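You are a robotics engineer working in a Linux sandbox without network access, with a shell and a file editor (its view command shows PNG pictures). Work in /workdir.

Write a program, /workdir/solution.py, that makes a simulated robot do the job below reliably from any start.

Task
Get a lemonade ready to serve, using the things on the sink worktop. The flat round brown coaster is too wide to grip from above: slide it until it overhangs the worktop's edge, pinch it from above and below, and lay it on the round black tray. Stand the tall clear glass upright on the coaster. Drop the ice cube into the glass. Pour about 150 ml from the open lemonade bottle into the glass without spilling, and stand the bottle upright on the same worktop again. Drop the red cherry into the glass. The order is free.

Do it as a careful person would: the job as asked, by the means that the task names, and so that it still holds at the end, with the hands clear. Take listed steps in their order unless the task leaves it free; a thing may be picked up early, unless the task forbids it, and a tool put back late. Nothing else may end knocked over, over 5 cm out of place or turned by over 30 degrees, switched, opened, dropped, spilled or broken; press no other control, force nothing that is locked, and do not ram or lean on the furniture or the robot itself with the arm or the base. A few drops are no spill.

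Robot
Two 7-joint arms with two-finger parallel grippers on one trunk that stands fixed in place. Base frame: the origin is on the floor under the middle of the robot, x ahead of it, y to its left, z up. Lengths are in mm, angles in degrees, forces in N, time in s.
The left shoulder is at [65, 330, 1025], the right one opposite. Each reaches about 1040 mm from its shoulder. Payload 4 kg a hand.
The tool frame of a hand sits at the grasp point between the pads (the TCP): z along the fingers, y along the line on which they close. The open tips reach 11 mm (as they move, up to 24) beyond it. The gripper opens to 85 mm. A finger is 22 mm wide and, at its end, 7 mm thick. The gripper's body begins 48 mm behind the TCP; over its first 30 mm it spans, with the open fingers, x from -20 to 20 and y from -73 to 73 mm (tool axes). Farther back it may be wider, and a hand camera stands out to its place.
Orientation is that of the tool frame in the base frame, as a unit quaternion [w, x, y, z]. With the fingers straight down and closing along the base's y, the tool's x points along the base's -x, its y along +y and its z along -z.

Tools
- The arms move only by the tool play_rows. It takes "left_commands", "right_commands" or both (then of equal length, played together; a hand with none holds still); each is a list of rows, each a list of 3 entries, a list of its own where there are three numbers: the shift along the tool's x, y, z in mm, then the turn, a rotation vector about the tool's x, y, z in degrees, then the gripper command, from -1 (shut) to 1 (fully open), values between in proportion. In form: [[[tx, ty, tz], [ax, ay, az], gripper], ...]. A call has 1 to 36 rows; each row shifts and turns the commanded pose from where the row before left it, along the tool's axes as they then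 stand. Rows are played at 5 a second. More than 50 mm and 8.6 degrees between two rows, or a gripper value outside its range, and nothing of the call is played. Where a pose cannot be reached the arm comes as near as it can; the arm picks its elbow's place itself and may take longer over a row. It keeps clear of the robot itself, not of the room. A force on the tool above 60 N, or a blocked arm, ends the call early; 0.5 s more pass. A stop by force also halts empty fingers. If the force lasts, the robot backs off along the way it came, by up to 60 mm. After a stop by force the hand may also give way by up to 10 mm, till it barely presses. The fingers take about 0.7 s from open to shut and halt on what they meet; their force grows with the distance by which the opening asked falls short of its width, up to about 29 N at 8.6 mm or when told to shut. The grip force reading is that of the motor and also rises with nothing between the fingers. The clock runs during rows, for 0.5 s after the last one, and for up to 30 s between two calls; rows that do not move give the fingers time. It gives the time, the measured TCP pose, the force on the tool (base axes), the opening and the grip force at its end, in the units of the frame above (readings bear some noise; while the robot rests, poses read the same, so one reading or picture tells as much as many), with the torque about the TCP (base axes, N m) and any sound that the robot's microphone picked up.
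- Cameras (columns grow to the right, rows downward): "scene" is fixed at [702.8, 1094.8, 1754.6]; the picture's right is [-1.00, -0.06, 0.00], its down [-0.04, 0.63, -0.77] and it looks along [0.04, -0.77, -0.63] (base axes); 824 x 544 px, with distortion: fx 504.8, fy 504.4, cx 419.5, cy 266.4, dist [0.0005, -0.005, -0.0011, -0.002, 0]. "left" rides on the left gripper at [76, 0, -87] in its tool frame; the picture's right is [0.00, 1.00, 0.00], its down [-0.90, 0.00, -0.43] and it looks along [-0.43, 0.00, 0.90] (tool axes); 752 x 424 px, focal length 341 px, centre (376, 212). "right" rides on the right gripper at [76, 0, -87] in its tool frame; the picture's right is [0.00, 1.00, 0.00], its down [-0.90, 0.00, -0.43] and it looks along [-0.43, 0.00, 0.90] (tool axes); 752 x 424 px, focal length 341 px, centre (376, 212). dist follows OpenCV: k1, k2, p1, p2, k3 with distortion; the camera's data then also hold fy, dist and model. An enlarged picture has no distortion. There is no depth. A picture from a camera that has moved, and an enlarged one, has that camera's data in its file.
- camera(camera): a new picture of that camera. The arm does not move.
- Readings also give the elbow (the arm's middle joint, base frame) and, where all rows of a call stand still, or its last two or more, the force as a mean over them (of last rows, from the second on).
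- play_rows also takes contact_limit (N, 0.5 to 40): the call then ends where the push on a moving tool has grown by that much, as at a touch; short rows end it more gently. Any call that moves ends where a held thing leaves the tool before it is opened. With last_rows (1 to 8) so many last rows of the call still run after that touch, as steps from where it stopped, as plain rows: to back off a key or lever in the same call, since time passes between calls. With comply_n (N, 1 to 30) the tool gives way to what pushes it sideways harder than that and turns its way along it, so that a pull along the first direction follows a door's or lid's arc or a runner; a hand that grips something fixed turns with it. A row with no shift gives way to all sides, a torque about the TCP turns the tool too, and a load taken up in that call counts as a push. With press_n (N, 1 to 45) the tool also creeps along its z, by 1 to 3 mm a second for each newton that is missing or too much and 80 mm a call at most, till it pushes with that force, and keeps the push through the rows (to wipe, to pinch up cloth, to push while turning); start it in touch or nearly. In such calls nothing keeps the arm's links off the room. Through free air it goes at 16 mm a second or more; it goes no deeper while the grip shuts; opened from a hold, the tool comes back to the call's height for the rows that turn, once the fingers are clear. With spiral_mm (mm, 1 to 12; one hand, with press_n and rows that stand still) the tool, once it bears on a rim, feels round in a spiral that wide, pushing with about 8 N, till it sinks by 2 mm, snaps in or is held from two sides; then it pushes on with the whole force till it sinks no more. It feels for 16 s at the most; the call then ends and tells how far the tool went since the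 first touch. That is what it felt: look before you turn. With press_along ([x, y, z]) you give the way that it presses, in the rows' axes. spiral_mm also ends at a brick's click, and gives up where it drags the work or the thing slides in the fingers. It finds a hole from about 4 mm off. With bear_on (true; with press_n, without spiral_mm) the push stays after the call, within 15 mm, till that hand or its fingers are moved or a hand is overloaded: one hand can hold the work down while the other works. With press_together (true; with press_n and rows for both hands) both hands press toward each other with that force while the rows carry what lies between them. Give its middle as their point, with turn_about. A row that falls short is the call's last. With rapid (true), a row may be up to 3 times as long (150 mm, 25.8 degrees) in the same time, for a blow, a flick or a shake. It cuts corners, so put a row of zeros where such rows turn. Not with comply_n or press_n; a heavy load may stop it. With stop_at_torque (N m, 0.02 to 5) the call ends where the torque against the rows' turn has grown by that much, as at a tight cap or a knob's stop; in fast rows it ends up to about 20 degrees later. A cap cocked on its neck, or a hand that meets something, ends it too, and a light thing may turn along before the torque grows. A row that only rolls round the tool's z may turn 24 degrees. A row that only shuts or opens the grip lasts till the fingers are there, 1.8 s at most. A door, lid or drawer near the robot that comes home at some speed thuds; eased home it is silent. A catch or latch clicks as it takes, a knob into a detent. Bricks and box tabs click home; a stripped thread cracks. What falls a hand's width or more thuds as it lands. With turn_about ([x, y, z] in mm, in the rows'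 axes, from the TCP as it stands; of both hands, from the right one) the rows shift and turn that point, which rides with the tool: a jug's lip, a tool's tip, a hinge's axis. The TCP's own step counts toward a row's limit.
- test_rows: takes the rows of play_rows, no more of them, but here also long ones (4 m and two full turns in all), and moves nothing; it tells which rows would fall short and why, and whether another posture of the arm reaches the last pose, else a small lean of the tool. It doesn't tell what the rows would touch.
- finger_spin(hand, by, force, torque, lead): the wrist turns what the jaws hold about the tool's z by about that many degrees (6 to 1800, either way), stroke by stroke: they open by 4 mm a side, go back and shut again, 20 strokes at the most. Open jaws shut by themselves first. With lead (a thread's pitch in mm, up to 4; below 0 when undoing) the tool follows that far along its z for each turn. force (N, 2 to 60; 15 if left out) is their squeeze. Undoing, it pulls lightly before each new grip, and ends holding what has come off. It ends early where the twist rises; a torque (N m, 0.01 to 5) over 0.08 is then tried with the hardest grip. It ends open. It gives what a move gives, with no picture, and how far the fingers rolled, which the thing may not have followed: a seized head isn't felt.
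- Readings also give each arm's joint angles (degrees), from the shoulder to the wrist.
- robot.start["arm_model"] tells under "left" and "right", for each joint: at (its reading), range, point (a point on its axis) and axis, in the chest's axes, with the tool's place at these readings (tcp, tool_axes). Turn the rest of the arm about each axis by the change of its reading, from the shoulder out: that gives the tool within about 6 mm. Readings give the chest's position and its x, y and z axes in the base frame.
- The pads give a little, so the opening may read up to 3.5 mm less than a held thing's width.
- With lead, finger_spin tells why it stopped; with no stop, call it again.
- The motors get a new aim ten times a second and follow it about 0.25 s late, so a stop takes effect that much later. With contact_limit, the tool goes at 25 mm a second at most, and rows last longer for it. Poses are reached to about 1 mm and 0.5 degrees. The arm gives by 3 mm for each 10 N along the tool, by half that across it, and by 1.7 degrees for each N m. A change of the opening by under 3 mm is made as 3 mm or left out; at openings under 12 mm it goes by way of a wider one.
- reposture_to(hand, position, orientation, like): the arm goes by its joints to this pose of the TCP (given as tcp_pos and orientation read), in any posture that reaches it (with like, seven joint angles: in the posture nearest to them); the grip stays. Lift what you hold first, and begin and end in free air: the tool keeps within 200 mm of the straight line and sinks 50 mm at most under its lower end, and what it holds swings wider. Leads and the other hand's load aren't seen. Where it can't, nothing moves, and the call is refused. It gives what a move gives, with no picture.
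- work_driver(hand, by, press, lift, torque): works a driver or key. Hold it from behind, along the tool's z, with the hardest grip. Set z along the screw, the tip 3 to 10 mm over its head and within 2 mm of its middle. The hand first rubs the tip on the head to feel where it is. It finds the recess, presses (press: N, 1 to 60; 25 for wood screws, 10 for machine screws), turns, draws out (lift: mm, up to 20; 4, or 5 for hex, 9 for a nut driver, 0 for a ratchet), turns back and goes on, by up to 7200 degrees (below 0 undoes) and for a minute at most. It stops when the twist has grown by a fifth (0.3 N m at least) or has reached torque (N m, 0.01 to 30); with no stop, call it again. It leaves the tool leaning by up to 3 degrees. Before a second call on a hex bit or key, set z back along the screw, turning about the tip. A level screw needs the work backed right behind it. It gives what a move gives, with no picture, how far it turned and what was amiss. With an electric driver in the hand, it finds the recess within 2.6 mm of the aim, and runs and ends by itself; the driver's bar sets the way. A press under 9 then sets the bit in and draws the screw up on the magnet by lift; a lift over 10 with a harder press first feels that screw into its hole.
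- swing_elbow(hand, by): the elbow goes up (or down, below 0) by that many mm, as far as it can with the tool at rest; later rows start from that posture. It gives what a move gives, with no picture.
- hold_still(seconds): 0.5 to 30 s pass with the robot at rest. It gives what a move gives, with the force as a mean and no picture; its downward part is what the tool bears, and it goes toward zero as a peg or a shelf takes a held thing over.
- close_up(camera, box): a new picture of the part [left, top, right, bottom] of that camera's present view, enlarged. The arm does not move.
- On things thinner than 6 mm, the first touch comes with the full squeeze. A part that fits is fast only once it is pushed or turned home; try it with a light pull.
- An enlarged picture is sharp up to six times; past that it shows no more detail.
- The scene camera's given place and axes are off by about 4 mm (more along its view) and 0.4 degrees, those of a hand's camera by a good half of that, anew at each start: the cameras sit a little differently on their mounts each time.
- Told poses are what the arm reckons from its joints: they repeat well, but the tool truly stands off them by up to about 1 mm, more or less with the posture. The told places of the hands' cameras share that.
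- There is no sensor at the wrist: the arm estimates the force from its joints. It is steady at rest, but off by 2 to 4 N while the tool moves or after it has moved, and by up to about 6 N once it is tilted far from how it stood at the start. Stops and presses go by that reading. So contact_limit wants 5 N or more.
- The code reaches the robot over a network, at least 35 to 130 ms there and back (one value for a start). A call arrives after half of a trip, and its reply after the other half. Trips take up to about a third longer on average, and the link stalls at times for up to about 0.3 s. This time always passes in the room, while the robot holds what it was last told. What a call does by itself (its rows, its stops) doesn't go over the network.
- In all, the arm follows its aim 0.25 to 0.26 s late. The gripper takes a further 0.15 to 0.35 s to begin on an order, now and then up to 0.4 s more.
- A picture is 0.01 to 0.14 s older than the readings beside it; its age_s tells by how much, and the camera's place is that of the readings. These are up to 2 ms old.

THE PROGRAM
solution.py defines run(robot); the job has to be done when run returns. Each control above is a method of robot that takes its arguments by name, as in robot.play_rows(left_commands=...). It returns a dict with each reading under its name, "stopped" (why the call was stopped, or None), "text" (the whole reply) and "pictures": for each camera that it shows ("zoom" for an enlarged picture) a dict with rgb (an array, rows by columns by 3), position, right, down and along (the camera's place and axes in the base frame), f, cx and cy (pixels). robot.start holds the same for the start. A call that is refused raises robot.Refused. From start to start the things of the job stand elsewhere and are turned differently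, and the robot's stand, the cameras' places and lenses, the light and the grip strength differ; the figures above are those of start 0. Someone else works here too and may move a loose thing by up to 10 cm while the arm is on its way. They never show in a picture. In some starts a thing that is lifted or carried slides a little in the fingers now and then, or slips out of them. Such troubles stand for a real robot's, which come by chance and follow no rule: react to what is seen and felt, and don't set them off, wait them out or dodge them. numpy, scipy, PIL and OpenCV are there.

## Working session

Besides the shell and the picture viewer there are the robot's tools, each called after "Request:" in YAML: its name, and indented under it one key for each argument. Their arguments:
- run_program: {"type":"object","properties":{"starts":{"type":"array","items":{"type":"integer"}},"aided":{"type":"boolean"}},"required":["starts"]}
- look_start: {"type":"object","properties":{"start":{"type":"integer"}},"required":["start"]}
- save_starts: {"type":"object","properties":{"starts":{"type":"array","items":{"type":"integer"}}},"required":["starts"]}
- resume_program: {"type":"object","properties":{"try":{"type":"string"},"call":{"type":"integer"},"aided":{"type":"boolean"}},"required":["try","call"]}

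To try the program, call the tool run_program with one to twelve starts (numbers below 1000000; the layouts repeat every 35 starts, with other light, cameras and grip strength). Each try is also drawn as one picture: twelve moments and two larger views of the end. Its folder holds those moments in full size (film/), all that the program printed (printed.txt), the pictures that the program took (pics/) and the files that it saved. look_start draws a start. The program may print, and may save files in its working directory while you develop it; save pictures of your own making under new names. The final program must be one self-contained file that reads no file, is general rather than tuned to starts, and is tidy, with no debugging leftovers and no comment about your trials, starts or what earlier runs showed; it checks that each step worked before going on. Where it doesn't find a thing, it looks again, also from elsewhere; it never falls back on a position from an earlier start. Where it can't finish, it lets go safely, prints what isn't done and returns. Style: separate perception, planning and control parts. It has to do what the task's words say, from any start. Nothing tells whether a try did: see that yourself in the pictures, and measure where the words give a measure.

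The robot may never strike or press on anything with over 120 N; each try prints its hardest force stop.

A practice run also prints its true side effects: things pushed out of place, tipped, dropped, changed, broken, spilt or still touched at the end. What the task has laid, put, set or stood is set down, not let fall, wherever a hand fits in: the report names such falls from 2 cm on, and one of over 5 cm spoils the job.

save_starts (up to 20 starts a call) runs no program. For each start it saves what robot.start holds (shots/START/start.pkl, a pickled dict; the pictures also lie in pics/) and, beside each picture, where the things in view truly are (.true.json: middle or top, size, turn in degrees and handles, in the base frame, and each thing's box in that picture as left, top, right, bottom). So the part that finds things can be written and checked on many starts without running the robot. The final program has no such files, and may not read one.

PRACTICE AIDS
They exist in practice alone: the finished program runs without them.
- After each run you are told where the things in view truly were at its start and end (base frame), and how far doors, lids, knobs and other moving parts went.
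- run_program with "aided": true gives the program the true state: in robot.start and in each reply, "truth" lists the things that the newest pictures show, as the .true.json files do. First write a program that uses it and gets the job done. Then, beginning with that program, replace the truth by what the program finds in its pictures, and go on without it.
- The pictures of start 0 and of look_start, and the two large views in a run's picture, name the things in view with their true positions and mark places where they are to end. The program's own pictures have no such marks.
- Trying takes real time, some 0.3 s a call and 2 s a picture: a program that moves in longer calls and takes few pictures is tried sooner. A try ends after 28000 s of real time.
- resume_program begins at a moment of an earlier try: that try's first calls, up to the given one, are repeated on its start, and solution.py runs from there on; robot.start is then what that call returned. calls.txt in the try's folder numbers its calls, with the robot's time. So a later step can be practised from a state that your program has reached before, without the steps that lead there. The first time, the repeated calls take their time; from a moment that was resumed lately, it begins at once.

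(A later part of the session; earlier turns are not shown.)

Request:
resume_program:
  try: "012_start26"
  call: 287

```text
start 26: the program ran to its end; ended at 471 s after 7 calls; force stops 0; side effects: lemonade is still touched; picture: runs/013_start26/film.png
truly, at the start (base frame, mm): coaster middle [407.0, -810.0, 913.0], turned -140.0 degrees; round tray middle [580.0, -509.0, 922.0], turned 135.0 degrees; tall glass middle [355.0, -950.0, 985.0], turned -44.0 degrees; ice cube middle [607.0, -235.0, 922.0], turned 102.0 degrees; lemonade bottle middle [800.0, -316.0, 1026.0], turned -103.0 degrees; right sink unit worktop top [657.0, -528.0, 910.0], turned -135.0 degrees; cocktail cherry middle [339.0, -523.0, 919.0], turned 135.0 degrees
truly, at the end (base frame, mm): coaster middle [526.0, -527.0, 917.0], turned -108.0 degrees; round tray middle [580.0, -509.0, 922.0], turned 135.0 degrees; tall glass middle [536.0, -525.0, 995.0], turned 38.0 degrees; ice cube middle [607.0, -235.0, 922.0], turned 102.0 degrees; lemonade bottle middle [741.0, -371.0, 1027.0], turned -102.0 degrees; right sink unit worktop top [657.0, -528.0, 910.0], turned -135.0 degrees; lid middle [919.0, -354.0, 918.0], turned 135.0 degrees; washing-up liquid middle [876.0, -606.0, 1022.0], turned -145.0 degrees; spray bottle middle [657.0, -811.0, 1045.0], turned -165.0 degrees; spray bottle trigger middle [692.0, -802.0, 1135.0], turned to -0.0 degrees (shut 0.0, open 20.0)
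truly, parts that move: sink unit cupboard door turns from 0 (shut) to 94 (open) degrees: 0 at the start, 0 to 0 on the way, 0 at the end; spray bottle trigger turns from 0 (shut) to 20 (open) degrees: -0 at the start, -0 to -0 on the way, -0 at the end
every row is in reach
go 466.5 [803.0, -318.0, 1012.0] [-0.0, 2.0, -2.0] w 58.1 35.5 [42.0, 70.0, 1.0, 46.0, -0.0, -23.0, -1.0] stopped in row 3 (left hand): the arm was blocked; the comma ["left joints allow a turn about the tool's z of: [350.0, -340.0]", 'stopped in row 3 (left hand): the arm was blocked; the commanded pose is now the measured one']
still 469.0 [803.0, -318.0, 1012.0] [0.0, 2.0, -1.0] w 58.1 35.1 [42.0, 70.0, 1.0, 46.0, -0.0, -23.0, -1.0]  []
every row is in reach
go 470.0 [773.0, -345.0, 1012.0] [1.0, 3.0, -2.0] w 58.1 35.2 [46.0, 69.0, 5.0, 48.0, -8.0, -24.0, 3.0]  ["left joints allow a turn about the tool's z of: [360.0, -340.0]"]
every row is in reach
go 471.0 [742.0, -372.0, 1012.0] [1.0, 2.0, -3.0] w 58.1 35.3 [51.0, 69.0, 8.0, 49.0, -16.0, -24.0, 6.0]  ["left joints allow a turn about the tool's z of: [360.0, -330.0]"]
```

Request:
resume_program:
  try: "012_start21"
  call: 265

```text
start 21: the program ran to its end; ended at 391 s after 16 calls; force stops 0; side effects: cherry broken; picture: runs/014_start21/film.png
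truly, at the start (base frame, mm): coaster middle [621.0, -270.0, 913.0], turned -93.0 degrees; round tray middle [720.0, 50.0, 922.0], turned 180.0 degrees; tall glass middle [806.0, -328.0, 985.0], turned -97.0 degrees; ice cube middle [569.0, 324.0, 922.0], turned -161.0 degrees; lemonade bottle middle [719.0, 519.0, 1026.0], turned -140.0 degrees; right sink unit worktop top [788.0, 90.0, 910.0], turned -90.0 degrees; cocktail cherry middle [560.0, -130.0, 919.0], turned 180.0 degrees
truly, at the end (base frame, mm): coaster middle [724.0, 48.0, 917.0], turned -104.0 degrees; round tray middle [720.0, 50.0, 922.0], turned 180.0 degrees; tall glass middle [721.0, 49.0, 995.0], turned -53.0 degrees; ice cube middle [570.0, 324.0, 922.0], turned -91.0 degrees; lemonade bottle middle [719.0, 519.0, 1026.0], turned -140.0 degrees; right sink unit worktop top [788.0, 90.0, 910.0], turned -90.0 degrees; cocktail cherry middle [560.0, -131.0, 919.0], turned 175.0 degrees; sink unit cupboard door middle [527.0, -53.0, 515.0], turned to 0.0 degrees (shut 0.0, open 94.0); spray bottle middle [988.0, -110.0, 1045.0], turned -120.0 degrees
truly, parts that move: spray bottle trigger turns from 0 (shut) to 20 (open) degrees: -0 at the start, -0 to -0 on the way, -0 at the end; sink unit cupboard door turns from 0 (shut) to 94 (open) degrees: 0 at the start, 0 to 0 on the way, 0 at the end
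close 373.5 [559.0, -132.0, 938.0] [-1.0, 1.0, 1.0] w 26.4 1.6   
  still 374.6 [559.0, -132.0, 938.0] [-1.0, 1.0, 1.0] w 17.7 0.0   
  still 375.6 [559.0, -132.0, 938.0] [-1.0, 1.0, 1.0] w 17.7 0.1   
open 377.0 [559.0, -132.0, 938.0] [-1.0, 1.0, 1.0] w 56.3 0.1   
close 378.4 [559.0, -132.0, 938.0] [-1.0, 1.0, 1.0] w 17.7 0.0   
  still 379.4 [559.0, -132.0, 938.0] [-1.0, 1.0, 1.0] w 17.7 0.0   
  still 380.4 [559.0, -132.0, 938.0] [-1.0, 1.0, 1.0] w 17.7 0.0   
open 381.8 [559.0, -132.0, 938.0] [-1.0, 1.0, 1.0] w 56.3 0.0   
close 383.0 [559.0, -132.0, 938.0] [-1.0, 1.0, 1.0] w 17.7 0.0   
  still 384.0 [559.0, -132.0, 938.0] [-1.0, 1.0, 1.0] w 17.7 0.0   
  still 385.1 [559.0, -132.0, 938.0] [-1.0, 1.0, 1.0] w 17.7 0.0   
open 386.5 [559.0, -132.0, 938.0] [-1.0, 1.0, 1.0] w 56.3 0.0   
close 387.9 [559.0, -132.0, 938.0] [-1.0, 1.0, 1.0] w 17.7 0.0   
  still 388.9 [559.0, -132.0, 938.0] [-1.0, 1.0, 1.0] w 17.7 0.1   
  still 390.0 [559.0, -132.0, 938.0] [-1.0, 1.0, 1.0] w 17.7 0.2   
open 391.3 [559.0, -132.0, 938.0] [-1.0, 1.0, 1.0] w 56.3 0.0
```

```bash
cd /workdir && wc -l src/*.py && cat src/00_head.py src/05_things.py src/10_geometry.py src/15_world.py
```

```text
    18 src/00_head.py
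    14 src/05_things.py
   108 src/10_geometry.py
   183 src/15_world.py
   122 src/20_picture.py
   130 src/22_patterns.py
   182 src/24_find.py
    55 src/26_pour_sight.py
    87 src/30_arm.py
   142 src/32_judge.py
   326 src/34_moves.py
    94 src/36_planner.py
   149 src/40_control.py
    81 src/50_job.py
    90 src/52_look.py
    64 src/53_pouring.py
   170 src/54_steps.py
   107 src/56_pour.py
  2122 total
"""Get a lemonade ready to serve: coaster on the tray, glass on the coaster, ice, cherry, 150 ml.

The file has four parts. Geometry and the model of the room come first. Perception finds the
things in pictures. Planning chooses a hand and its poses, and moves nothing. Control drives the
robot, and the job at the end puts the steps together and checks each of them.
"""
import copy
import itertools
import math
from contextlib import suppress
from dataclasses import dataclass, field, replace
from functools import cached_property, lru_cache

import cv2
import numpy as np
from scipy import ndimage
from scipy.spatial import cKDTree
from scipy.spatial.transform import Rotation

# Sizes of the things, in mm.
WORKTOP_HEIGHT, WORKTOP_DEPTH = 910.0, 610.0
TRAY_RADIUS, TRAY_RIM, TRAY_FLOOR = 175.0, 24.0, 4.0
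COASTER_RADIUS, COASTER_THICKNESS = 50.0, 6.0
GLASS_RADIUS, GLASS_HEIGHT, GLASS_FLOOR = 32.0, 150.0, 14.0
GLASS_BORE = (27.5, 29.5)    # inner radius at the floor and at the rim
BOTTLE_RADIUS, BOTTLE_HEIGHT, MOUTH_RADIUS = 33.0, 232.0, 12.5
ICE_SIDE, ICE_HEIGHT = 26.0, 24.0
CHERRY_RADIUS = 10.0
WIDTHS = {"coaster": COASTER_THICKNESS, "glass": 2 * GLASS_RADIUS, "bottle": 2 * BOTTLE_RADIUS, "ice": ICE_SIDE,
          "cherry": 2 * CHERRY_RADIUS}
SERVING = 150.0                              # ml
DISPLACES = {"ice": 7.0, "cherry": 2.0}      # ml


# ======================================================================
# Geometry
# ======================================================================

UP = np.array([0.0, 0.0, 1.0])


def vec(xy, z):
    return np.array([xy[0], xy[1], z], float)


def unit(v):
    return v / np.linalg.norm(v, axis=-1, keepdims=True)


def heading(degrees):
    """The level unit vector with this azimuth."""
    a = np.radians(degrees)
    return np.array([np.cos(a), np.sin(a), 0.0])


def azimuth_of(v):
    return float(np.degrees(np.arctan2(v[1], v[0])))


def wrap(degrees, period=360.0):
    return (degrees + period / 2) % period - period / 2


def apart(a, b):
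    """Level distance between two points."""
    return math.hypot(a[0] - b[0], a[1] - b[1])


def turn(axis, degrees):
    return cv2.Rodrigues(np.asarray(axis, float) * np.radians(degrees))[0]


def rotation_vector(R):
    """The axis of a rotation, as long as its angle in degrees."""
    return np.degrees(cv2.Rodrigues(R)[0][:, 0])


def aim(azimuth, pitch, roll=0.0):
    """Tool axes: fingers toward the azimuth, pitched down; camera on top at roll 0."""
    level, p = heading(azimuth), np.radians(pitch)
    z = level * np.cos(p) - UP * np.sin(p)
    x = level * np.sin(p) + UP * np.cos(p)
    return np.array([x, heading(azimuth - 90), z]).T @ turn(UP, roll)


def circle(radius, count):
    a = np.arange(count) * 2 * np.pi / count
    return radius * np.column_stack([np.cos(a), np.sin(a), np.zeros(count)])


def gap_to_cylinder(points, place, radius, height):
    """Distance of points from an upright cylinder; below zero inside it."""
    beside = np.sqrt((points[..., 0] - place[0]) ** 2 + (points[..., 1] - place[1]) ** 2) - radius
    return np.maximum(beside, points[..., 2] - place[2] - height)


@dataclass
class Pose:
    p: np.ndarray
    R: np.ndarray

    def moved(self, shift):
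        return Pose(self.p + shift, self.R)

    def backed(self, distance):
        return self.moved(-distance * self.R[:, 2])

    def at_height(self, z):
        return Pose(vec(self.p, z), self.R)

    def place(self, points):
        """Points in the tool frame, given in the base frame."""
        return self.p + np.asarray(points, float) @ self.R.T

    def local(self, points):
        return (np.asarray(points, float) - self.p) @ self.R

    def gap(self, other):
        """Distance in mm and angle in degrees to another pose."""
        return math.hypot(*(other.p - self.p)), math.hypot(*rotation_vector(self.R.T @ other.R))

    def toward(self, other, shares):
        """Poses at these shares of the straight way to another pose."""
        spin = rotation_vector(self.R.T @ other.R)
        return [Pose(self.p + s * (other.p - self.p), self.R @ turn(spin, s)) for s in shares]


def holding(point, at, R):
    """The pose with axes R that puts a point of the tool frame at a place."""
    return Pose(at - R @ point, R)


def sweep(poses, step, angle):
    """The straight ways between the poses, cut into steps no longer and no wider than these."""
    passed = poses[:1]
    for a, b in zip(poses, poses[1:]):
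        distance, degrees = a.gap(b)
        count = 1 + int(max(distance / step, degrees / angle))
        passed += a.toward(b, np.arange(1, count + 1) / count)
    return passed


# ======================================================================
# The room and the hand
# ======================================================================

SHAPES = {  # upright cylinders that enclose a thing: radius, height
    "tray": [(TRAY_RADIUS, TRAY_FLOOR)],
    "coaster": [(COASTER_RADIUS, COASTER_THICKNESS)],
    "glass": [(GLASS_RADIUS, GLASS_HEIGHT)],
    "bottle": [(BOTTLE_RADIUS, 165.0), (24.0, 195.0), (17.0, BOTTLE_HEIGHT)],
    "ice": [(17.0, ICE_HEIGHT)],
    "cherry": [(CHERRY_RADIUS + 1, 2 * CHERRY_RADIUS)],
    "cap": [(16.0, 16.0)],
}
BOTTLE_PROFILE = [(30, 0), (32, 10), (32, 45), (32, 80), (32, 120), (31, 145), (27, 165), (21, 185),
                  (16, 205), (16, 214), (MOUTH_RADIUS, BOTTLE_HEIGHT)]


@lru_cache
def body_points(name):
    """Points on the surface of an upright thing, from the middle of its foot."""
    radius, height = SHAPES[name][0]
    profile = [(radius, z) for z in np.linspace(0, height, 2 + int(height // 50))]
    return np.vstack([circle(r, 16) + UP * z for r, z in (BOTTLE_PROFILE if name == "bottle" else profile)])


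@dataclass
class Worktop:
    """The worktop: a point on its front edge, the azimuth into it, and its free ends along the edge."""
    origin: np.ndarray
    azimuth: float
    right_end: float = -620.0
    left_end: float = 620.0

    @property
    def height(self):
        return self.origin[2]

    def at(self, inward, leftward, above=0.0):
        return self.origin + inward * heading(self.azimuth) + leftward * heading(self.azimuth + 90) + above * UP

    def coordinates(self, points):
        offset = points - self.origin
        return offset @ heading(self.azimuth), offset @ heading(self.azimuth + 90)

    def surface(self, border):
        """Points all over the worktop, but for a border."""
        return np.array([self.at(inward, leftward) for inward in np.linspace(border, WORKTOP_DEPTH - border, 15)
                         for leftward in np.linspace(self.right_end + border, self.left_end - border, 30)])

    def margin(self, points):
        """How far points lie inside the worktop's outline."""
        inward, leftward = self.coordinates(points)
        return np.minimum(np.minimum(inward, WORKTOP_DEPTH - inward),
                          np.minimum(leftward - self.right_end, self.left_end - leftward))


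@dataclass
class World:
    """What is known of the room."""
    worktop: Worktop
    places: dict                                   # name -> middle of the thing's foot
    clutter: list = field(default_factory=list)    # (place, radius, height) of what else stands there
    ice_yaw: float = 0.0

    def with_place(self, name, place):
        """The same room with one thing elsewhere, or without it."""
        places = {**self.places, name: place}
        return replace(self, places={key: value for key, value in places.items() if value is not None})

    def with_move(self, name, place):
        """The same room with one thing elsewhere, and with it whatever it bears."""
        old, reach = self.places[name], SHAPES[name][0][0]
        return replace(self, places={key: at + place - old if at[2] > old[2] and apart(at, old) < reach else at
                                     for key, at in self.places.items()}).with_place(name, place)

    def rests_on(self, name, base, within):
        return name in self.places and base in self.places and apart(self.places[name], self.places[base]) < within

    def set_down(self, name, points):
        """The points at the height at which this thing would stand there."""
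        points = np.array(points, float)
        points[..., 2] = self.worktop.height
        for base, reach, rise in (("tray", TRAY_RADIUS - 10, TRAY_FLOOR),
                                  ("coaster", COASTER_RADIUS - 5, COASTER_THICKNESS),
                                  ("glass", GLASS_RADIUS - 5, GLASS_FLOOR)):
            if base == name:
                break
            if base in self.places:
                over = np.linalg.norm((points - self.places[base])[..., :2], axis=-1) < reach
                points[..., 2] = np.where(over, self.places[base][2] + rise, points[..., 2])
        return points

    def cylinders(self, but=()):
        """Place, radius and height of the cylinders that enclose the things."""
        return self.clutter + [(place, *shape) for name, place in self.places.items() if name not in but
                               for shape in SHAPES[name]]

    def bodies(self, but=()):
        """For each of those cylinders: points that enclose it with some room to spare."""
        return [place + np.vstack([circle(radius + 7, 12) + UP * z for z in (0, height + 4)])
                for place, radius, height in self.cylinders(but)]

    def gap_to_room(self, points):
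        """Distance of points from the worktop, the wall behind it and the tray's floor."""
        inward, _ = self.worktop.coordinates(points)
        gap = np.minimum(np.maximum(-inward, points[..., 2] - self.worktop.height), WORKTOP_DEPTH - 20 - inward)
        return np.minimum(gap, gap_to_cylinder(points, self.places["tray"], *SHAPES["tray"][0]))

    def gap_to_things(self, points, ignore=()):
        """Distance of points from the tray's rim and from the things that are not ignored."""
        tray = self.places["tray"]
        across = np.abs(gap_to_cylinder(points, tray, TRAY_RADIUS - 7, np.inf)) - 7
        gap = np.maximum(across, points[..., 2] - tray[2] - TRAY_RIM)
        for cylinder in self.cylinders(but=("tray", *ignore)):
            gap = np.minimum(gap, gap_to_cylinder(points, *cylinder))
        return gap


# The hand, in its tool frame.
OPEN, WRIST_LENGTH = 85.0, 310.0
EYE = np.array([76.0, 0.0, -87.0])
PAD_POINTS = 16


def fingertip(opening):
    """How far the fingers reach beyond the TCP: they swing forward as they shut."""
    return float(np.sqrt(57.5 ** 2 - (opening / 2 - 5.7) ** 2) - 33.0)


def corners(xs, ys, zs):
    return np.array(list(itertools.product(xs, ys, zs)), float)


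def finger_parts(opening, side):
    """Corners of a finger's pad, of its back and of its linkage."""
    half, tip = opening / 2, fingertip(opening)
    parts = (corners((-11, 11), (half, half + 7), (tip, tip - 20)),
             corners((-14, 14), (half + 14,), (tip - 22,)),
             corners((-14, 14), (half + 31,), (tip - 45,)),
             corners((-18, 18), (62 + 0.2 * half,), (-64 - 0.55 * half,)))
    return [part * [1, side, 1] for part in parts]


@lru_cache
def hand_points(opening):
    """Points on the surface of hand and wrist; the pads come first."""
    left, right = finger_parts(opening, 1), finger_parts(opening, -1)
    rings = [circle(radius, 12) + UP * z for radius, z in
             ((39, -85), (39, -120), (43, -155), (43, -190), (43, -225), (47, -260), (58, -WRIST_LENGTH))]
    fittings = [corners((-20, 0, 20), (-20, 0, 20), (-58,)), corners((64, 94), (-15, 15), (-76, -108)),
                corners((-62,), (-16, 16), (-72, -110)), corners((60, 85), (-45, 0, 45), (-140, -165))]
    return np.vstack([left[0], right[0], *left[1:], *right[1:], *rings, *fittings])


@dataclass
class Hold:
    """A thing in the fingers."""
    name: str
    foot: np.ndarray      # middle of its foot, in the tool frame
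    upright: np.ndarray   # the tool's axes when it was taken

    @classmethod
    def of(cls, name, place, pose):
        return cls(name, pose.local(place), pose.R)

    def point(self, offset):
        """In the tool frame: the point of the thing that lay at this offset from its foot."""
        return self.foot + offset @ self.upright

    @cached_property
    def points(self):
        return self.point(body_points(self.name))

    @property
    def azimuth(self):
        """Where the hand pointed when it took the thing."""
        return azimuth_of(self.upright[:, 2])

    def level(self, azimuth):
        """Tool axes that keep the thing upright while the hand points toward this azimuth."""
        return turn(UP, azimuth - self.azimuth) @ self.upright
```

```bash
cd /workdir && cat src/40_control.py src/50_job.py
```

```text
# ======================================================================
# Control
# ======================================================================

FAST, STEADY, SLOW, CREEP = (45.0, 8.0), (24.0, 4.5), (12.0, 3.0), (2.5, 1.0)   # mm and degrees a row
ROWS_A_CALL = 36
GRIPS = {  # the opening asked, and the widths that the thing may then have; a full squeeze would crush the cherry
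    "coaster": (0.0, 3, 10), "glass": (0.0, 56, 68), "bottle": (0.0, 52, 70), "ice": (0.0, 21, 30),
    "cherry": (17.5, 14, 23)}


class Trouble(Exception):
    """A step did not go as planned."""


class Link:
    """The calls to the robot, and its latest readings."""

    def __init__(self, robot):
        self.robot, self.readings = robot, robot.start

    @property
    def clock(self):
        return self.readings["clock"]

    def call(self, tool, **arguments):
        try:
            reply = getattr(self.robot, tool)(**arguments)
        except self.robot.Refused as refusal:
            raise Trouble(f"{tool} was refused: {refusal}") from refusal
        if "left_tcp_pos" in reply:
            self.readings = reply
        return reply


class Hand:
    """One arm with its gripper and its camera."""

    def __init__(self, link, side):
        self.link, self.side = link, side
        self.opening, self.hold = OPEN, None
        self.goal, self.settles_at = None, -1.0
        self.lens = Picture(link.readings["pictures"][side]).in_frame(self.measured)
        self.eye = find_eye(self.lens)

    def reading(self, name):
        return self.link.readings[f"{self.side}_{name}"]

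    @property
    def measured(self):
        w, x, y, z = self.reading("orientation")
        return Pose(np.array(self.reading("tcp_pos"), float), Rotation.from_quat([x, y, z, w]).as_matrix())

    @property
    def pose(self):
        """Where the hand comes to rest: the readings show that only a while after a move."""
        return self.goal if self.link.clock < self.settles_at else self.measured

    @property
    def posture(self):
        return np.array(self.reading("joint angles"), float)

    @property
    def width(self):
        return float(np.clip(self.reading("gripper_width"), 0.0, OPEN))

    @property
    def state(self):
        """The hand as it is now, as the beginning of a plan."""
        return Plan(self.side, (self.pose,), (self.posture,), self.hold)

    def has(self, name):
        _, low, high = GRIPS[name]
        return low <= self.width <= high and self.reading("finger_force") > 2

    def rows(self, poses):
        """The rows that lead through these poses, the first of which is where the hand stands."""
        return [[a.local(b.p).tolist(), rotation_vector(a.R.T @ b.R).tolist(), 2 * self.opening / OPEN - 1]
                for a, b in zip(poses, poses[1:])]

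    def play(self, poses, **options):
        """Plays a row for each step between the poses; gives the reason if the hand was stopped."""
        for begin in range(0, len(poses) - 1, ROWS_A_CALL):
            part, self.settles_at = poses[begin:begin + ROWS_A_CALL + 1], -1.0
            stopped = self.link.call("play_rows", **{f"{self.side}_commands": self.rows(part)}, **options)["stopped"]
            if stopped or (self.hold and not self.has(self.hold.name)):
                return stopped or "its load is gone"
            distance, angle = self.measured.gap(part[-1])
            if distance > 10 or angle > 4:
                return f"it fell short by {distance:.0f} mm and {angle:.0f} degrees"
            self.goal, self.settles_at = part[-1], self.link.clock + 0.8
        return None

    def can_follow(self, poses):
        reply = self.link.call("test_rows", **{f"{self.side}_commands": self.rows([self.pose, *poses])})
        return "fall short" not in reply["text"]

    def move(self, poses, pace=FAST):
        """Goes through the poses in straight lines, and makes sure of the arrival and of the load."""
        passed = [self.pose]
        for pose in poses:
            if max(passed[-1].gap(pose)) > 0.7:
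                passed += sweep([passed[-1], pose], *pace)
        stopped = self.play(passed[1:])
        if stopped:
            raise Trouble(f"the {self.side} hand was stopped: {stopped}")

    def feel(self, pose, force=7.0):
        """Creeps toward a pose until something is touched; tells whether something was."""
        touched = self.play(sweep([self.pose, pose], *CREEP), contact_limit=force)
        if self.hold and not self.has(self.hold.name):
            raise Trouble(f"the {self.hold.name} has left the {self.side} hand")
        return bool(touched)

    def swing(self, pose, posture):
        x, y, z, w = Rotation.from_matrix(pose.R).as_quat().tolist()
        self.settles_at = -1.0
        stopped = self.link.call("reposture_to", hand=self.side, position=pose.p.tolist(),
                                 orientation=[w, x, y, z], like=posture.tolist())["stopped"]
        if stopped:
            raise Trouble(f"the {self.side} arm was stopped: {stopped}")

    def open_to(self, opening):
        self.opening, self.hold = float(min(opening, OPEN)), None
        self.play([self.pose] * 2)

    def take(self, hold):
        """Shuts the fingers and makes sure that the thing is between them."""
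        wide = self.opening
        self.open_to(GRIPS[hold.name][0])
        if not self.has(hold.name):
            width = self.width
            self.open_to(wide)
            raise Trouble(f"the fingers shut to {width:.0f} mm and did not hold the {hold.name}")
        self.hold = hold

    def picture(self, around=None):
        """The camera's whole view, or the part of it around some points, enlarged."""
        if around is None:
            data = self.link.call("camera", camera=self.side)["pictures"][self.side]
        else:
            box = self.lens.box_around(self.pose.local(around))
            data = self.link.call("close_up", camera=self.side, box=box)["pictures"]["zoom"]
        pose, fingers = self.measured, [finger_parts(self.width, side) for side in (1, -1)]
        hidden = [np.vstack(pair) for parts in fingers for pair in zip(parts, parts[1:3])]
        hidden += [np.vstack([parts[2], parts[2] - UP * 25]) for parts in fingers]
        return Picture({**data, "position": pose.place(self.eye)}, [pose.place(part) for part in hidden])


# ======================================================================
# The job
# ======================================================================

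class Changed(Trouble):
    """Something is not where the plan had it, so that a new plan is needed."""


class Lost(Trouble):
    """A thing is not seen where it was looked for."""

    def __init__(self, name):
        super().__init__(f"the {name} is not in sight")
        self.name = name


class Crew:
    """Both hands, with what they know of the room: moves them about and keeps that knowledge fresh."""

    def __init__(self, robot):
        start = robot.start
        self.link = Link(robot)
        self.hands = {side: Hand(self.link, side) for side in SIDES}
        self.arms = {side: Arm(start["arm_model"][side], start["chest position"], start["chest axes"])
                     for side in SIDES}
        self.stations = {side: station(side, self.arms[side]) for side in SIDES}
        self.world = None

    def holder(self, name):
        return next((hand for hand in self.hands.values() if hand.hold and hand.hold.name == name), None)

    def planner(self, **bystanders):
        """A planner that takes an idle arm to be at its station, unless postures are given for it."""
        return Planner(self.arms, self.world,
                       {side: bystanders.get(side, [hand.posture] if hand.hold else self.stations[side].postures)
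                        for side, hand in self.hands.items()})

    def present_planner(self):
        return self.planner(**{side: [hand.posture] for side, hand in self.hands.items()})

    def onward(self, hand, *stages):
        """The best plan that goes on from where the hand is, and that the robot can follow."""
        for plan in self.present_planner().onward(hand.state, *stages)[:6]:
            if hand.can_follow(plan.poses[1:]):
                return plan
        raise Trouble(f"the {hand.side} hand has no way to go on")

    # ---- moving a free hand ----

    def travel(self, plan):
        """Brings a hand to the plan's first pose; tells whether there was a way."""
        hand, planner = self.hands[plan.side], self.present_planner()
        hand.move(planner.escape(hand.state, hand.width), STEADY)
        hand.opening = plan.legs[0].opening
        way = planner.direct_way(hand.state, plan)
        if way is None or not hand.can_follow([*way, *plan.poses[1:]]):
            found = planner.way_with_swing(hand.state, plan)
            if found is None:
                return False
            up, down = found
            hand.move(up.poses[1:])
            hand.swing(down.poses[0], down.postures[0])
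            way = down.poses[1:]
        hand.move(way)
        return True

    def stand_by(self, side):
        hand, plan = self.hands[side], self.stations[side]
        if not hand.hold and hand.pose.gap(plan.poses[0])[0] > 20 and not self.travel(plan):
            raise Trouble(f"the {side} hand cannot get out of the way")

    def begin(self, plans, what):
        """Brings a hand to the beginning of the first plan that the robot can follow."""
        distinct = list({id(plan.legs[0]): plan for plan in reversed(plans)}.values())
        for plan in sorted(distinct, key=lambda plan: plan.cost)[:5]:
            self.stand_by(OTHER[plan.side])
            if self.travel(plan) and self.hands[plan.side].can_follow(plan.poses):
                return plan
        raise Trouble(f"no way was found to {what}")
```

```bash
cd /workdir && cat src/52_look.py src/53_pouring.py src/54_steps.py
```

```text
    # ---- looking ----

    SURVEYS = (  # inward and leftward of the point looked at, slant toward the middle, elevation, distance
        [(inward, 350 * side, slant * -side, elevation, distance) for side in (1, -1) for
         inward, slant, elevation, distance in ((160, -35, 57, 530), (390, -20, 42, 660), (390, 20, 42, 660),
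                                                (160, 35, 57, 530))],
        [(inward, leftward, slant, 50, 560) for leftward in (-480, -200, 200, 480)
         for inward, slant in ((130, -25), (400, 25))])

    def view(self, target, slant, elevation, distance):
        """Brings the camera of a free hand to see a target; gives that hand, or None if it cannot get there."""
        planner = self.planner()
        stage = planner.moves.views(target, self.world.worktop.azimuth + slant, elevation, distance)
        try:
            plans = planner.by_either_hand(stage, sides=[side for side in SIDES if not self.hands[side].hold])
            return self.hands[self.begin(plans, "look there").side]
        except Trouble:
            return None

    def tour(self, views):
        """Pictures of the worktop from these views."""
        pictures = []
        for inward, leftward, *sight in views:
            target = self.world.worktop.at(inward, leftward)
            hand = self.view(target, *sight)
            if hand:
                pictures += [hand.picture(), hand.picture(target + np.vstack([circle(230, 12), circle(130, 12) + UP * 160]))]
        return pictures

    def glance(self):
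        """A first idea of the room, from all three cameras as they stand."""
        scene = Picture(self.link.call("camera", camera="scene")["pictures"]["scene"])
        return find_room([scene] + [hand.picture() for hand in self.hands.values()])

    def survey(self):
        """Finds the worktop and everything on it, from more sides while something is missing."""
        found, pictures = self.glance() or self.glance(), []
        if found is None:
            raise Lost("tray")
        for views in self.SURVEYS:
            self.world = unexplored(found)
            pictures += self.tour(views)
            self.world = found = find_all(pictures) or found
            if all(name in self.world.places or self.search(name, pictures) for name in WIDTHS):
                break

    def inspect(self, name, place, slants):
        """Looks around a place from close by, till the thing is seen where the camera is aimed; tells whether."""
        height, others = SHAPES[name][-1][1], self.world.with_place(name, None)
        for slant in slants:
            hand = self.view(place + UP * height / 2, slant, 48, 260 + height)
            if hand:
                pictures = [hand.picture(), hand.picture(place + corners((-55, 55), (-55, 55), (0, height)))]
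                found = sightings(others, name, pictures, place)[0]
                if found.score >= SEEN[name]:
                    if apart(found.place, place) < 30:
                        self.world = noted(self.world, name, found)
                        return True
                    place = found.place
        return False

    def search(self, name, pictures):
        """Inspects the places at which these pictures hint at a thing; tells whether it was found."""
        return any(self.inspect(name, guess.place, (20, -35)) for guess in sightings(self.world, name, pictures)[:4])

    def look_for(self, name, hand):
        """Finds a thing again near its last place, and notices what else was moved; gives the whole view."""
        around = self.world.places[name] + body_points(name) * [1.6, 1.6, 1.15]
        pictures = [hand.picture(), hand.picture(around)]
        held = [other.hold.name for other in self.hands.values() if other.hold]
        self.world = notice_moves(self.world, pictures, but=(name, *held))
        found = find_near(self.world, name, pictures)
        if found is None:
            raise Lost(name)
        self.world = noted(self.world, name, found)
        return pictures[0]

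    def relocate(self, name):
        """Looks for a lost thing from other sides, and then all over the worktop; tells whether it was found."""
        if name in self.world.places and self.inspect(name, self.world.places[name], (0, -45, 45, 20)):
            return True
        known, pictures = self.world if name == "tray" else self.world.with_place(name, None), []
        for views in self.SURVEYS:
            self.world = unexplored(known)
            pictures += self.tour(views)
            self.world = known
            if self.search(name, pictures):
                return True
        return False


class Pouring:
    """One hand tips the bottle while the other one's camera watches the bottle's neck and the level."""

    RESTING, STEEPEST = 60.0, Tilt.ANGLES[-1]    # degrees

    def __init__(self, hand, watcher, tilt, glass, amount, displaced):
        """amount, displaced: the ml of lemonade in the glass, and those that ice and cherry take up."""
        self.hand, self.watcher, self.tilt, self.glass = hand, watcher, tilt, glass
        self.amount, self.displaced = amount, displaced
        self.angle, self.gauge = 0.0, None

    def tip_to(self, angle, pace=STEADY):
        poses, self.angle = self.tilt.poses(self.angle, angle), angle
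        self.hand.move(poses, pace)

    def follow_neck(self, picture, sideways):
        """Notices it if the bottle has slid in the fingers."""
        hold = self.hand.hold
        found = find_neck(picture, self.hand.measured, hold, sideways)
        if found.score > 0.4 and np.linalg.norm(found.place) > 3:
            self.hand.hold = replace(hold, foot=hold.point(found.place))
            self.tilt = replace(self.tilt, hold=self.hand.hold)

    def look(self):
        return self.watcher.picture(self.glass + corners((-45, 45), (-45, 45), (0, GLASS_HEIGHT + 65)))

    def measure(self):
        """Reads the amount in the glass; tells whether a surface was seen."""
        picture = self.look()
        self.follow_neck(picture, 0)
        filled = self.gauge.read(picture)
        if filled is not None:
            self.amount = max(0.0, filled - self.displaced)
        return filled is not None

    def stream(self):
        """Tips the bottle step by step until enough is in the glass, or the level cannot be followed."""
        dosing, blind = Dosing(self.hand.link.clock, self.amount), 0
        while not dosing.is_enough() and blind < 3 and self.angle < self.STEEPEST:
            if not blind:
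                self.tip_to(self.angle + dosing.step(), CREEP)
            if self.measure():
                dosing.note(self.hand.link.clock, self.amount)
                blind = 0
            elif self.gauge.has_risen or self.angle > 92:
                blind += 1

    def serve(self):
        for angle in (0.0, 45.0):
            self.tip_to(angle)
            self.follow_neck(self.watcher.picture(self.tilt.lip(angle) + corners(*[(-75, 75)] * 3)), 20)
        self.tip_to(self.RESTING, SLOW)
        self.gauge = Gauge(self.look(), self.glass, self.amount and self.amount + self.displaced)
        begin = self.RESTING
        for _ in range(3):
            self.tip_to(begin, SLOW)
            self.stream()
            begin = self.angle - 3
            self.tip_to(self.RESTING)
            self.hand.link.call("hold_still", seconds=1.5)
            if self.measure() and self.amount > SERVING - 10:
                return


class Job(Crew):
    """The steps of the job."""

    def __init__(self, robot):
        super().__init__(robot)
        self.poured = 0.0

    def place_of(self, name):
        if name not in self.world.places:
            raise Lost(name)
        return self.world.places[name]

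    def plans_for(self, plan_step):
        """Plans for a step; the glass or the bottle is first stood aside if it is in the way."""
        plans = plan_step(self.planner())
        aside = [] if plans else self.planner().make_room(plan_step)
        if aside:
            hold, down = aside[0].hold, aside[0].legs[1].poses[-1]
            self.stand(self.take_upright(hold.name, aside), down.place(hold.foot))
            raise Changed(f"the {hold.name} was in the way")
        return plans

    def approach(self, name, plans):
        """Brings a hand near a thing, looking at it on the way; gives the hand and the rest of its leg."""
        plan, planned = self.begin(plans, f"take the {name}"), self.world
        hand, leg, shift = self.hands[plan.side], plan.legs[0], np.zeros(3)
        for pose in leg.poses[:leg.looks]:
            hand.move([pose.moved(shift)], STEADY)
            self.look_for(name, hand)
            shift = self.world.places[name] - planned.places[name]
            turned = abs(wrap(self.world.ice_yaw - planned.ice_yaw, 90)) if name == "ice" else 0.0
            room = self.present_planner().judge.hand_gap(hand.side, [p.moved(shift) for p in leg.poses], leg)
            if np.linalg.norm(shift) > 15 or turned > 10 or room < -3:
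                raise Changed(f"the {name} or something near it is not where it was")
        return hand, replace(leg, poses=[pose.moved(shift) for pose in leg.poses[leg.looks:]])

    def shift_of(self, name, hand, planned):
        """Looks at the thing to which a hand is bringing something; gives how far it is off the planned place."""
        self.look_for(name, hand)
        if apart(planned, self.world.places[name]) > 15:
            raise Changed(f"the {name} is not where it was")
        return self.world.places[name] - planned

    # ---- the coaster ----

    def draw_coaster_to_edge(self):
        hand, leg = self.approach("coaster", self.plans_for(Planner.push))
        start = leg.poses[-1]
        hand.move([start.moved(UP * 10)], SLOW)
        touched = hand.feel(start.moved(-UP * 12), 6.0)
        rise = hand.pose.p[2] - start.p[2]
        if not touched or rise > 3.0:
            raise Trouble("the fingertips did not come down on the worktop")
        hand.move([start.moved(UP * (rise + 1.8))], CREEP)
        moves = self.planner().moves
        drawn = next(moves.draws(replace(hand.state, hold=leg.takes)), None)
        if drawn is None:
            raise Changed("the coaster would come too near the worktop's corner")
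        hand.move(drawn.poses, SLOW)
        self.world = self.world.with_place("coaster", self.world.set_down("coaster", hand.pose.place(leg.takes.foot)))
        hand.move(next(moves.leaves(replace(hand.state, hold=leg.takes))).poses, STEADY)
        self.look_for("coaster", hand)

    def pinch_coaster(self):
        plans = self.planner().pinch()
        if not plans:
            self.draw_coaster_to_edge()
            plans = self.planner().pinch()
        hand, leg = self.approach("coaster", plans)
        before, pinch = leg.poses
        hand.move([before, pinch.backed(16)], STEADY)
        if hand.feel(pinch):
            hand.move([hand.pose.backed(8)], SLOW)
        hand.take(Hold.of("coaster", self.world.places["coaster"], hand.pose))
        return hand

    def lay_coaster(self):
        hand = self.holder("coaster") or self.pinch_coaster()
        self.stand_by(OTHER[hand.side])
        moves = self.planner().moves
        carry, lowering = self.onward(hand, moves.lays, moves.lowerings).legs
        hand.move(carry.poses[:-1], STEADY)
        self.shift_of("tray", hand, self.world.places["tray"])
        hand.move(carry.poses[-1:], SLOW)
        self.world = self.world.with_place("coaster", self.world.places["tray"] + UP * TRAY_FLOOR)
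        hand.open_to(lowering.opening)
        hand.move(lowering.poses[:-1], (5.0, 1.0))
        hand.move(lowering.poses[-1:], STEADY)
        self.look_for("coaster", hand)

    # ---- glass and bottle ----

    def take_upright(self, name, plans):
        hand, leg = self.approach(name, plans)
        hand.move(leg.poses, SLOW)
        hand.take(leg.takes)
        return hand

    def mind_slide(self, hand):
        """Looks at the glass in the hand; if it has slid down, it needs a new plan."""
        old, hand.hold = hand.hold, find_slide(hand.picture(), hand.measured, hand.hold)
        if np.linalg.norm(hand.hold.foot - old.foot) > 10:
            raise Changed(f"the {old.name} has slid in the fingers")

    def stand(self, hand, goal, base=None):
        """Stands the held thing at a place, or on a base that is looked at before and after."""
        self.stand_by(OTHER[hand.side])
        name, moves, shift = hand.hold.name, self.planner().moves, np.zeros(3)
        carry, release = self.onward(hand, moves.carries(goal, bool(base)), moves.releases).legs
        *way, over, down = carry.poses
        hand.move(way, STEADY)
        if base:
            self.mind_slide(hand)
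            shift = self.shift_of(base, hand, self.world.places[base])
        hand.move([over.moved(shift)], STEADY)
        below = down.moved(shift - UP * 15)
        if not hand.feel(below) or (hand.pose.p[2] > down.p[2] + 8 and not hand.feel(below)):
            raise Trouble(f"the {name} met nothing to stand on")
        self.world = self.world.with_place(name, goal + shift)
        hand.open_to(OPEN)
        hand.move([pose.moved(hand.pose.p - down.p) for pose in release.poses], STEADY)
        if base:
            self.look_for(base, hand)
        self.look_for(name, hand)

    def stand_glass(self):
        goal = self.world.places["coaster"] + UP * COASTER_THICKNESS
        hand = self.holder("glass") or self.take_upright(
            "glass", self.plans_for(lambda planner: planner.shift("glass", goal, halts=True)))
        self.stand(hand, self.world.places["coaster"] + UP * COASTER_THICKNESS, "coaster")

    # ---- ice and cherry ----

    def take_small(self, name):
        hand, leg = self.approach(name, self.plans_for(lambda planner: planner.drop(name)))
        above, grasp = leg.poses
        hand.move([above], STEADY)
        if hand.feel(grasp):
            if hand.pose.gap(grasp)[0] > 6:
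                raise Trouble(f"a finger came down on the {name}")
            hand.move([hand.pose.moved(UP * 3)], CREEP)
        hand.take(leg.takes)
        return hand

    def drop(self, name):
        hand = self.holder(name) or self.take_small(name)
        self.stand_by(OTHER[hand.side])
        *way, view, near, over = self.onward(hand, self.planner().moves.drops).legs[0].poses
        glass = self.world.places["glass"]
        lower_part = glass + corners((-40, 40), (-40, 40), (0, 75))
        hand.move([*way, view], STEADY)
        self.shift_of("glass", hand, glass)
        before = hand.picture(lower_part)
        hand.move([near], STEADY)
        shift = self.shift_of("glass", hand, glass)
        hand.move([over.moved(shift)], SLOW)
        hand.open_to(hand.width + 18)
        self.world = self.world.with_place(name, glass + shift + UP * GLASS_FLOOR)
        hand.move([near, view], STEADY)
        self.look_for("glass", hand)
        if novelty(before, hand.picture(lower_part), glass) < 3.0:
            self.make_sure_of_drop(name)

    def make_sure_of_drop(self, name):
        """A thing that was let go over the glass but is not seen in it is there only if it is nowhere else."""
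        inside = self.world.places[name]
        if not self.relocate(name):
            self.world = self.world.with_place(name, inside)
```

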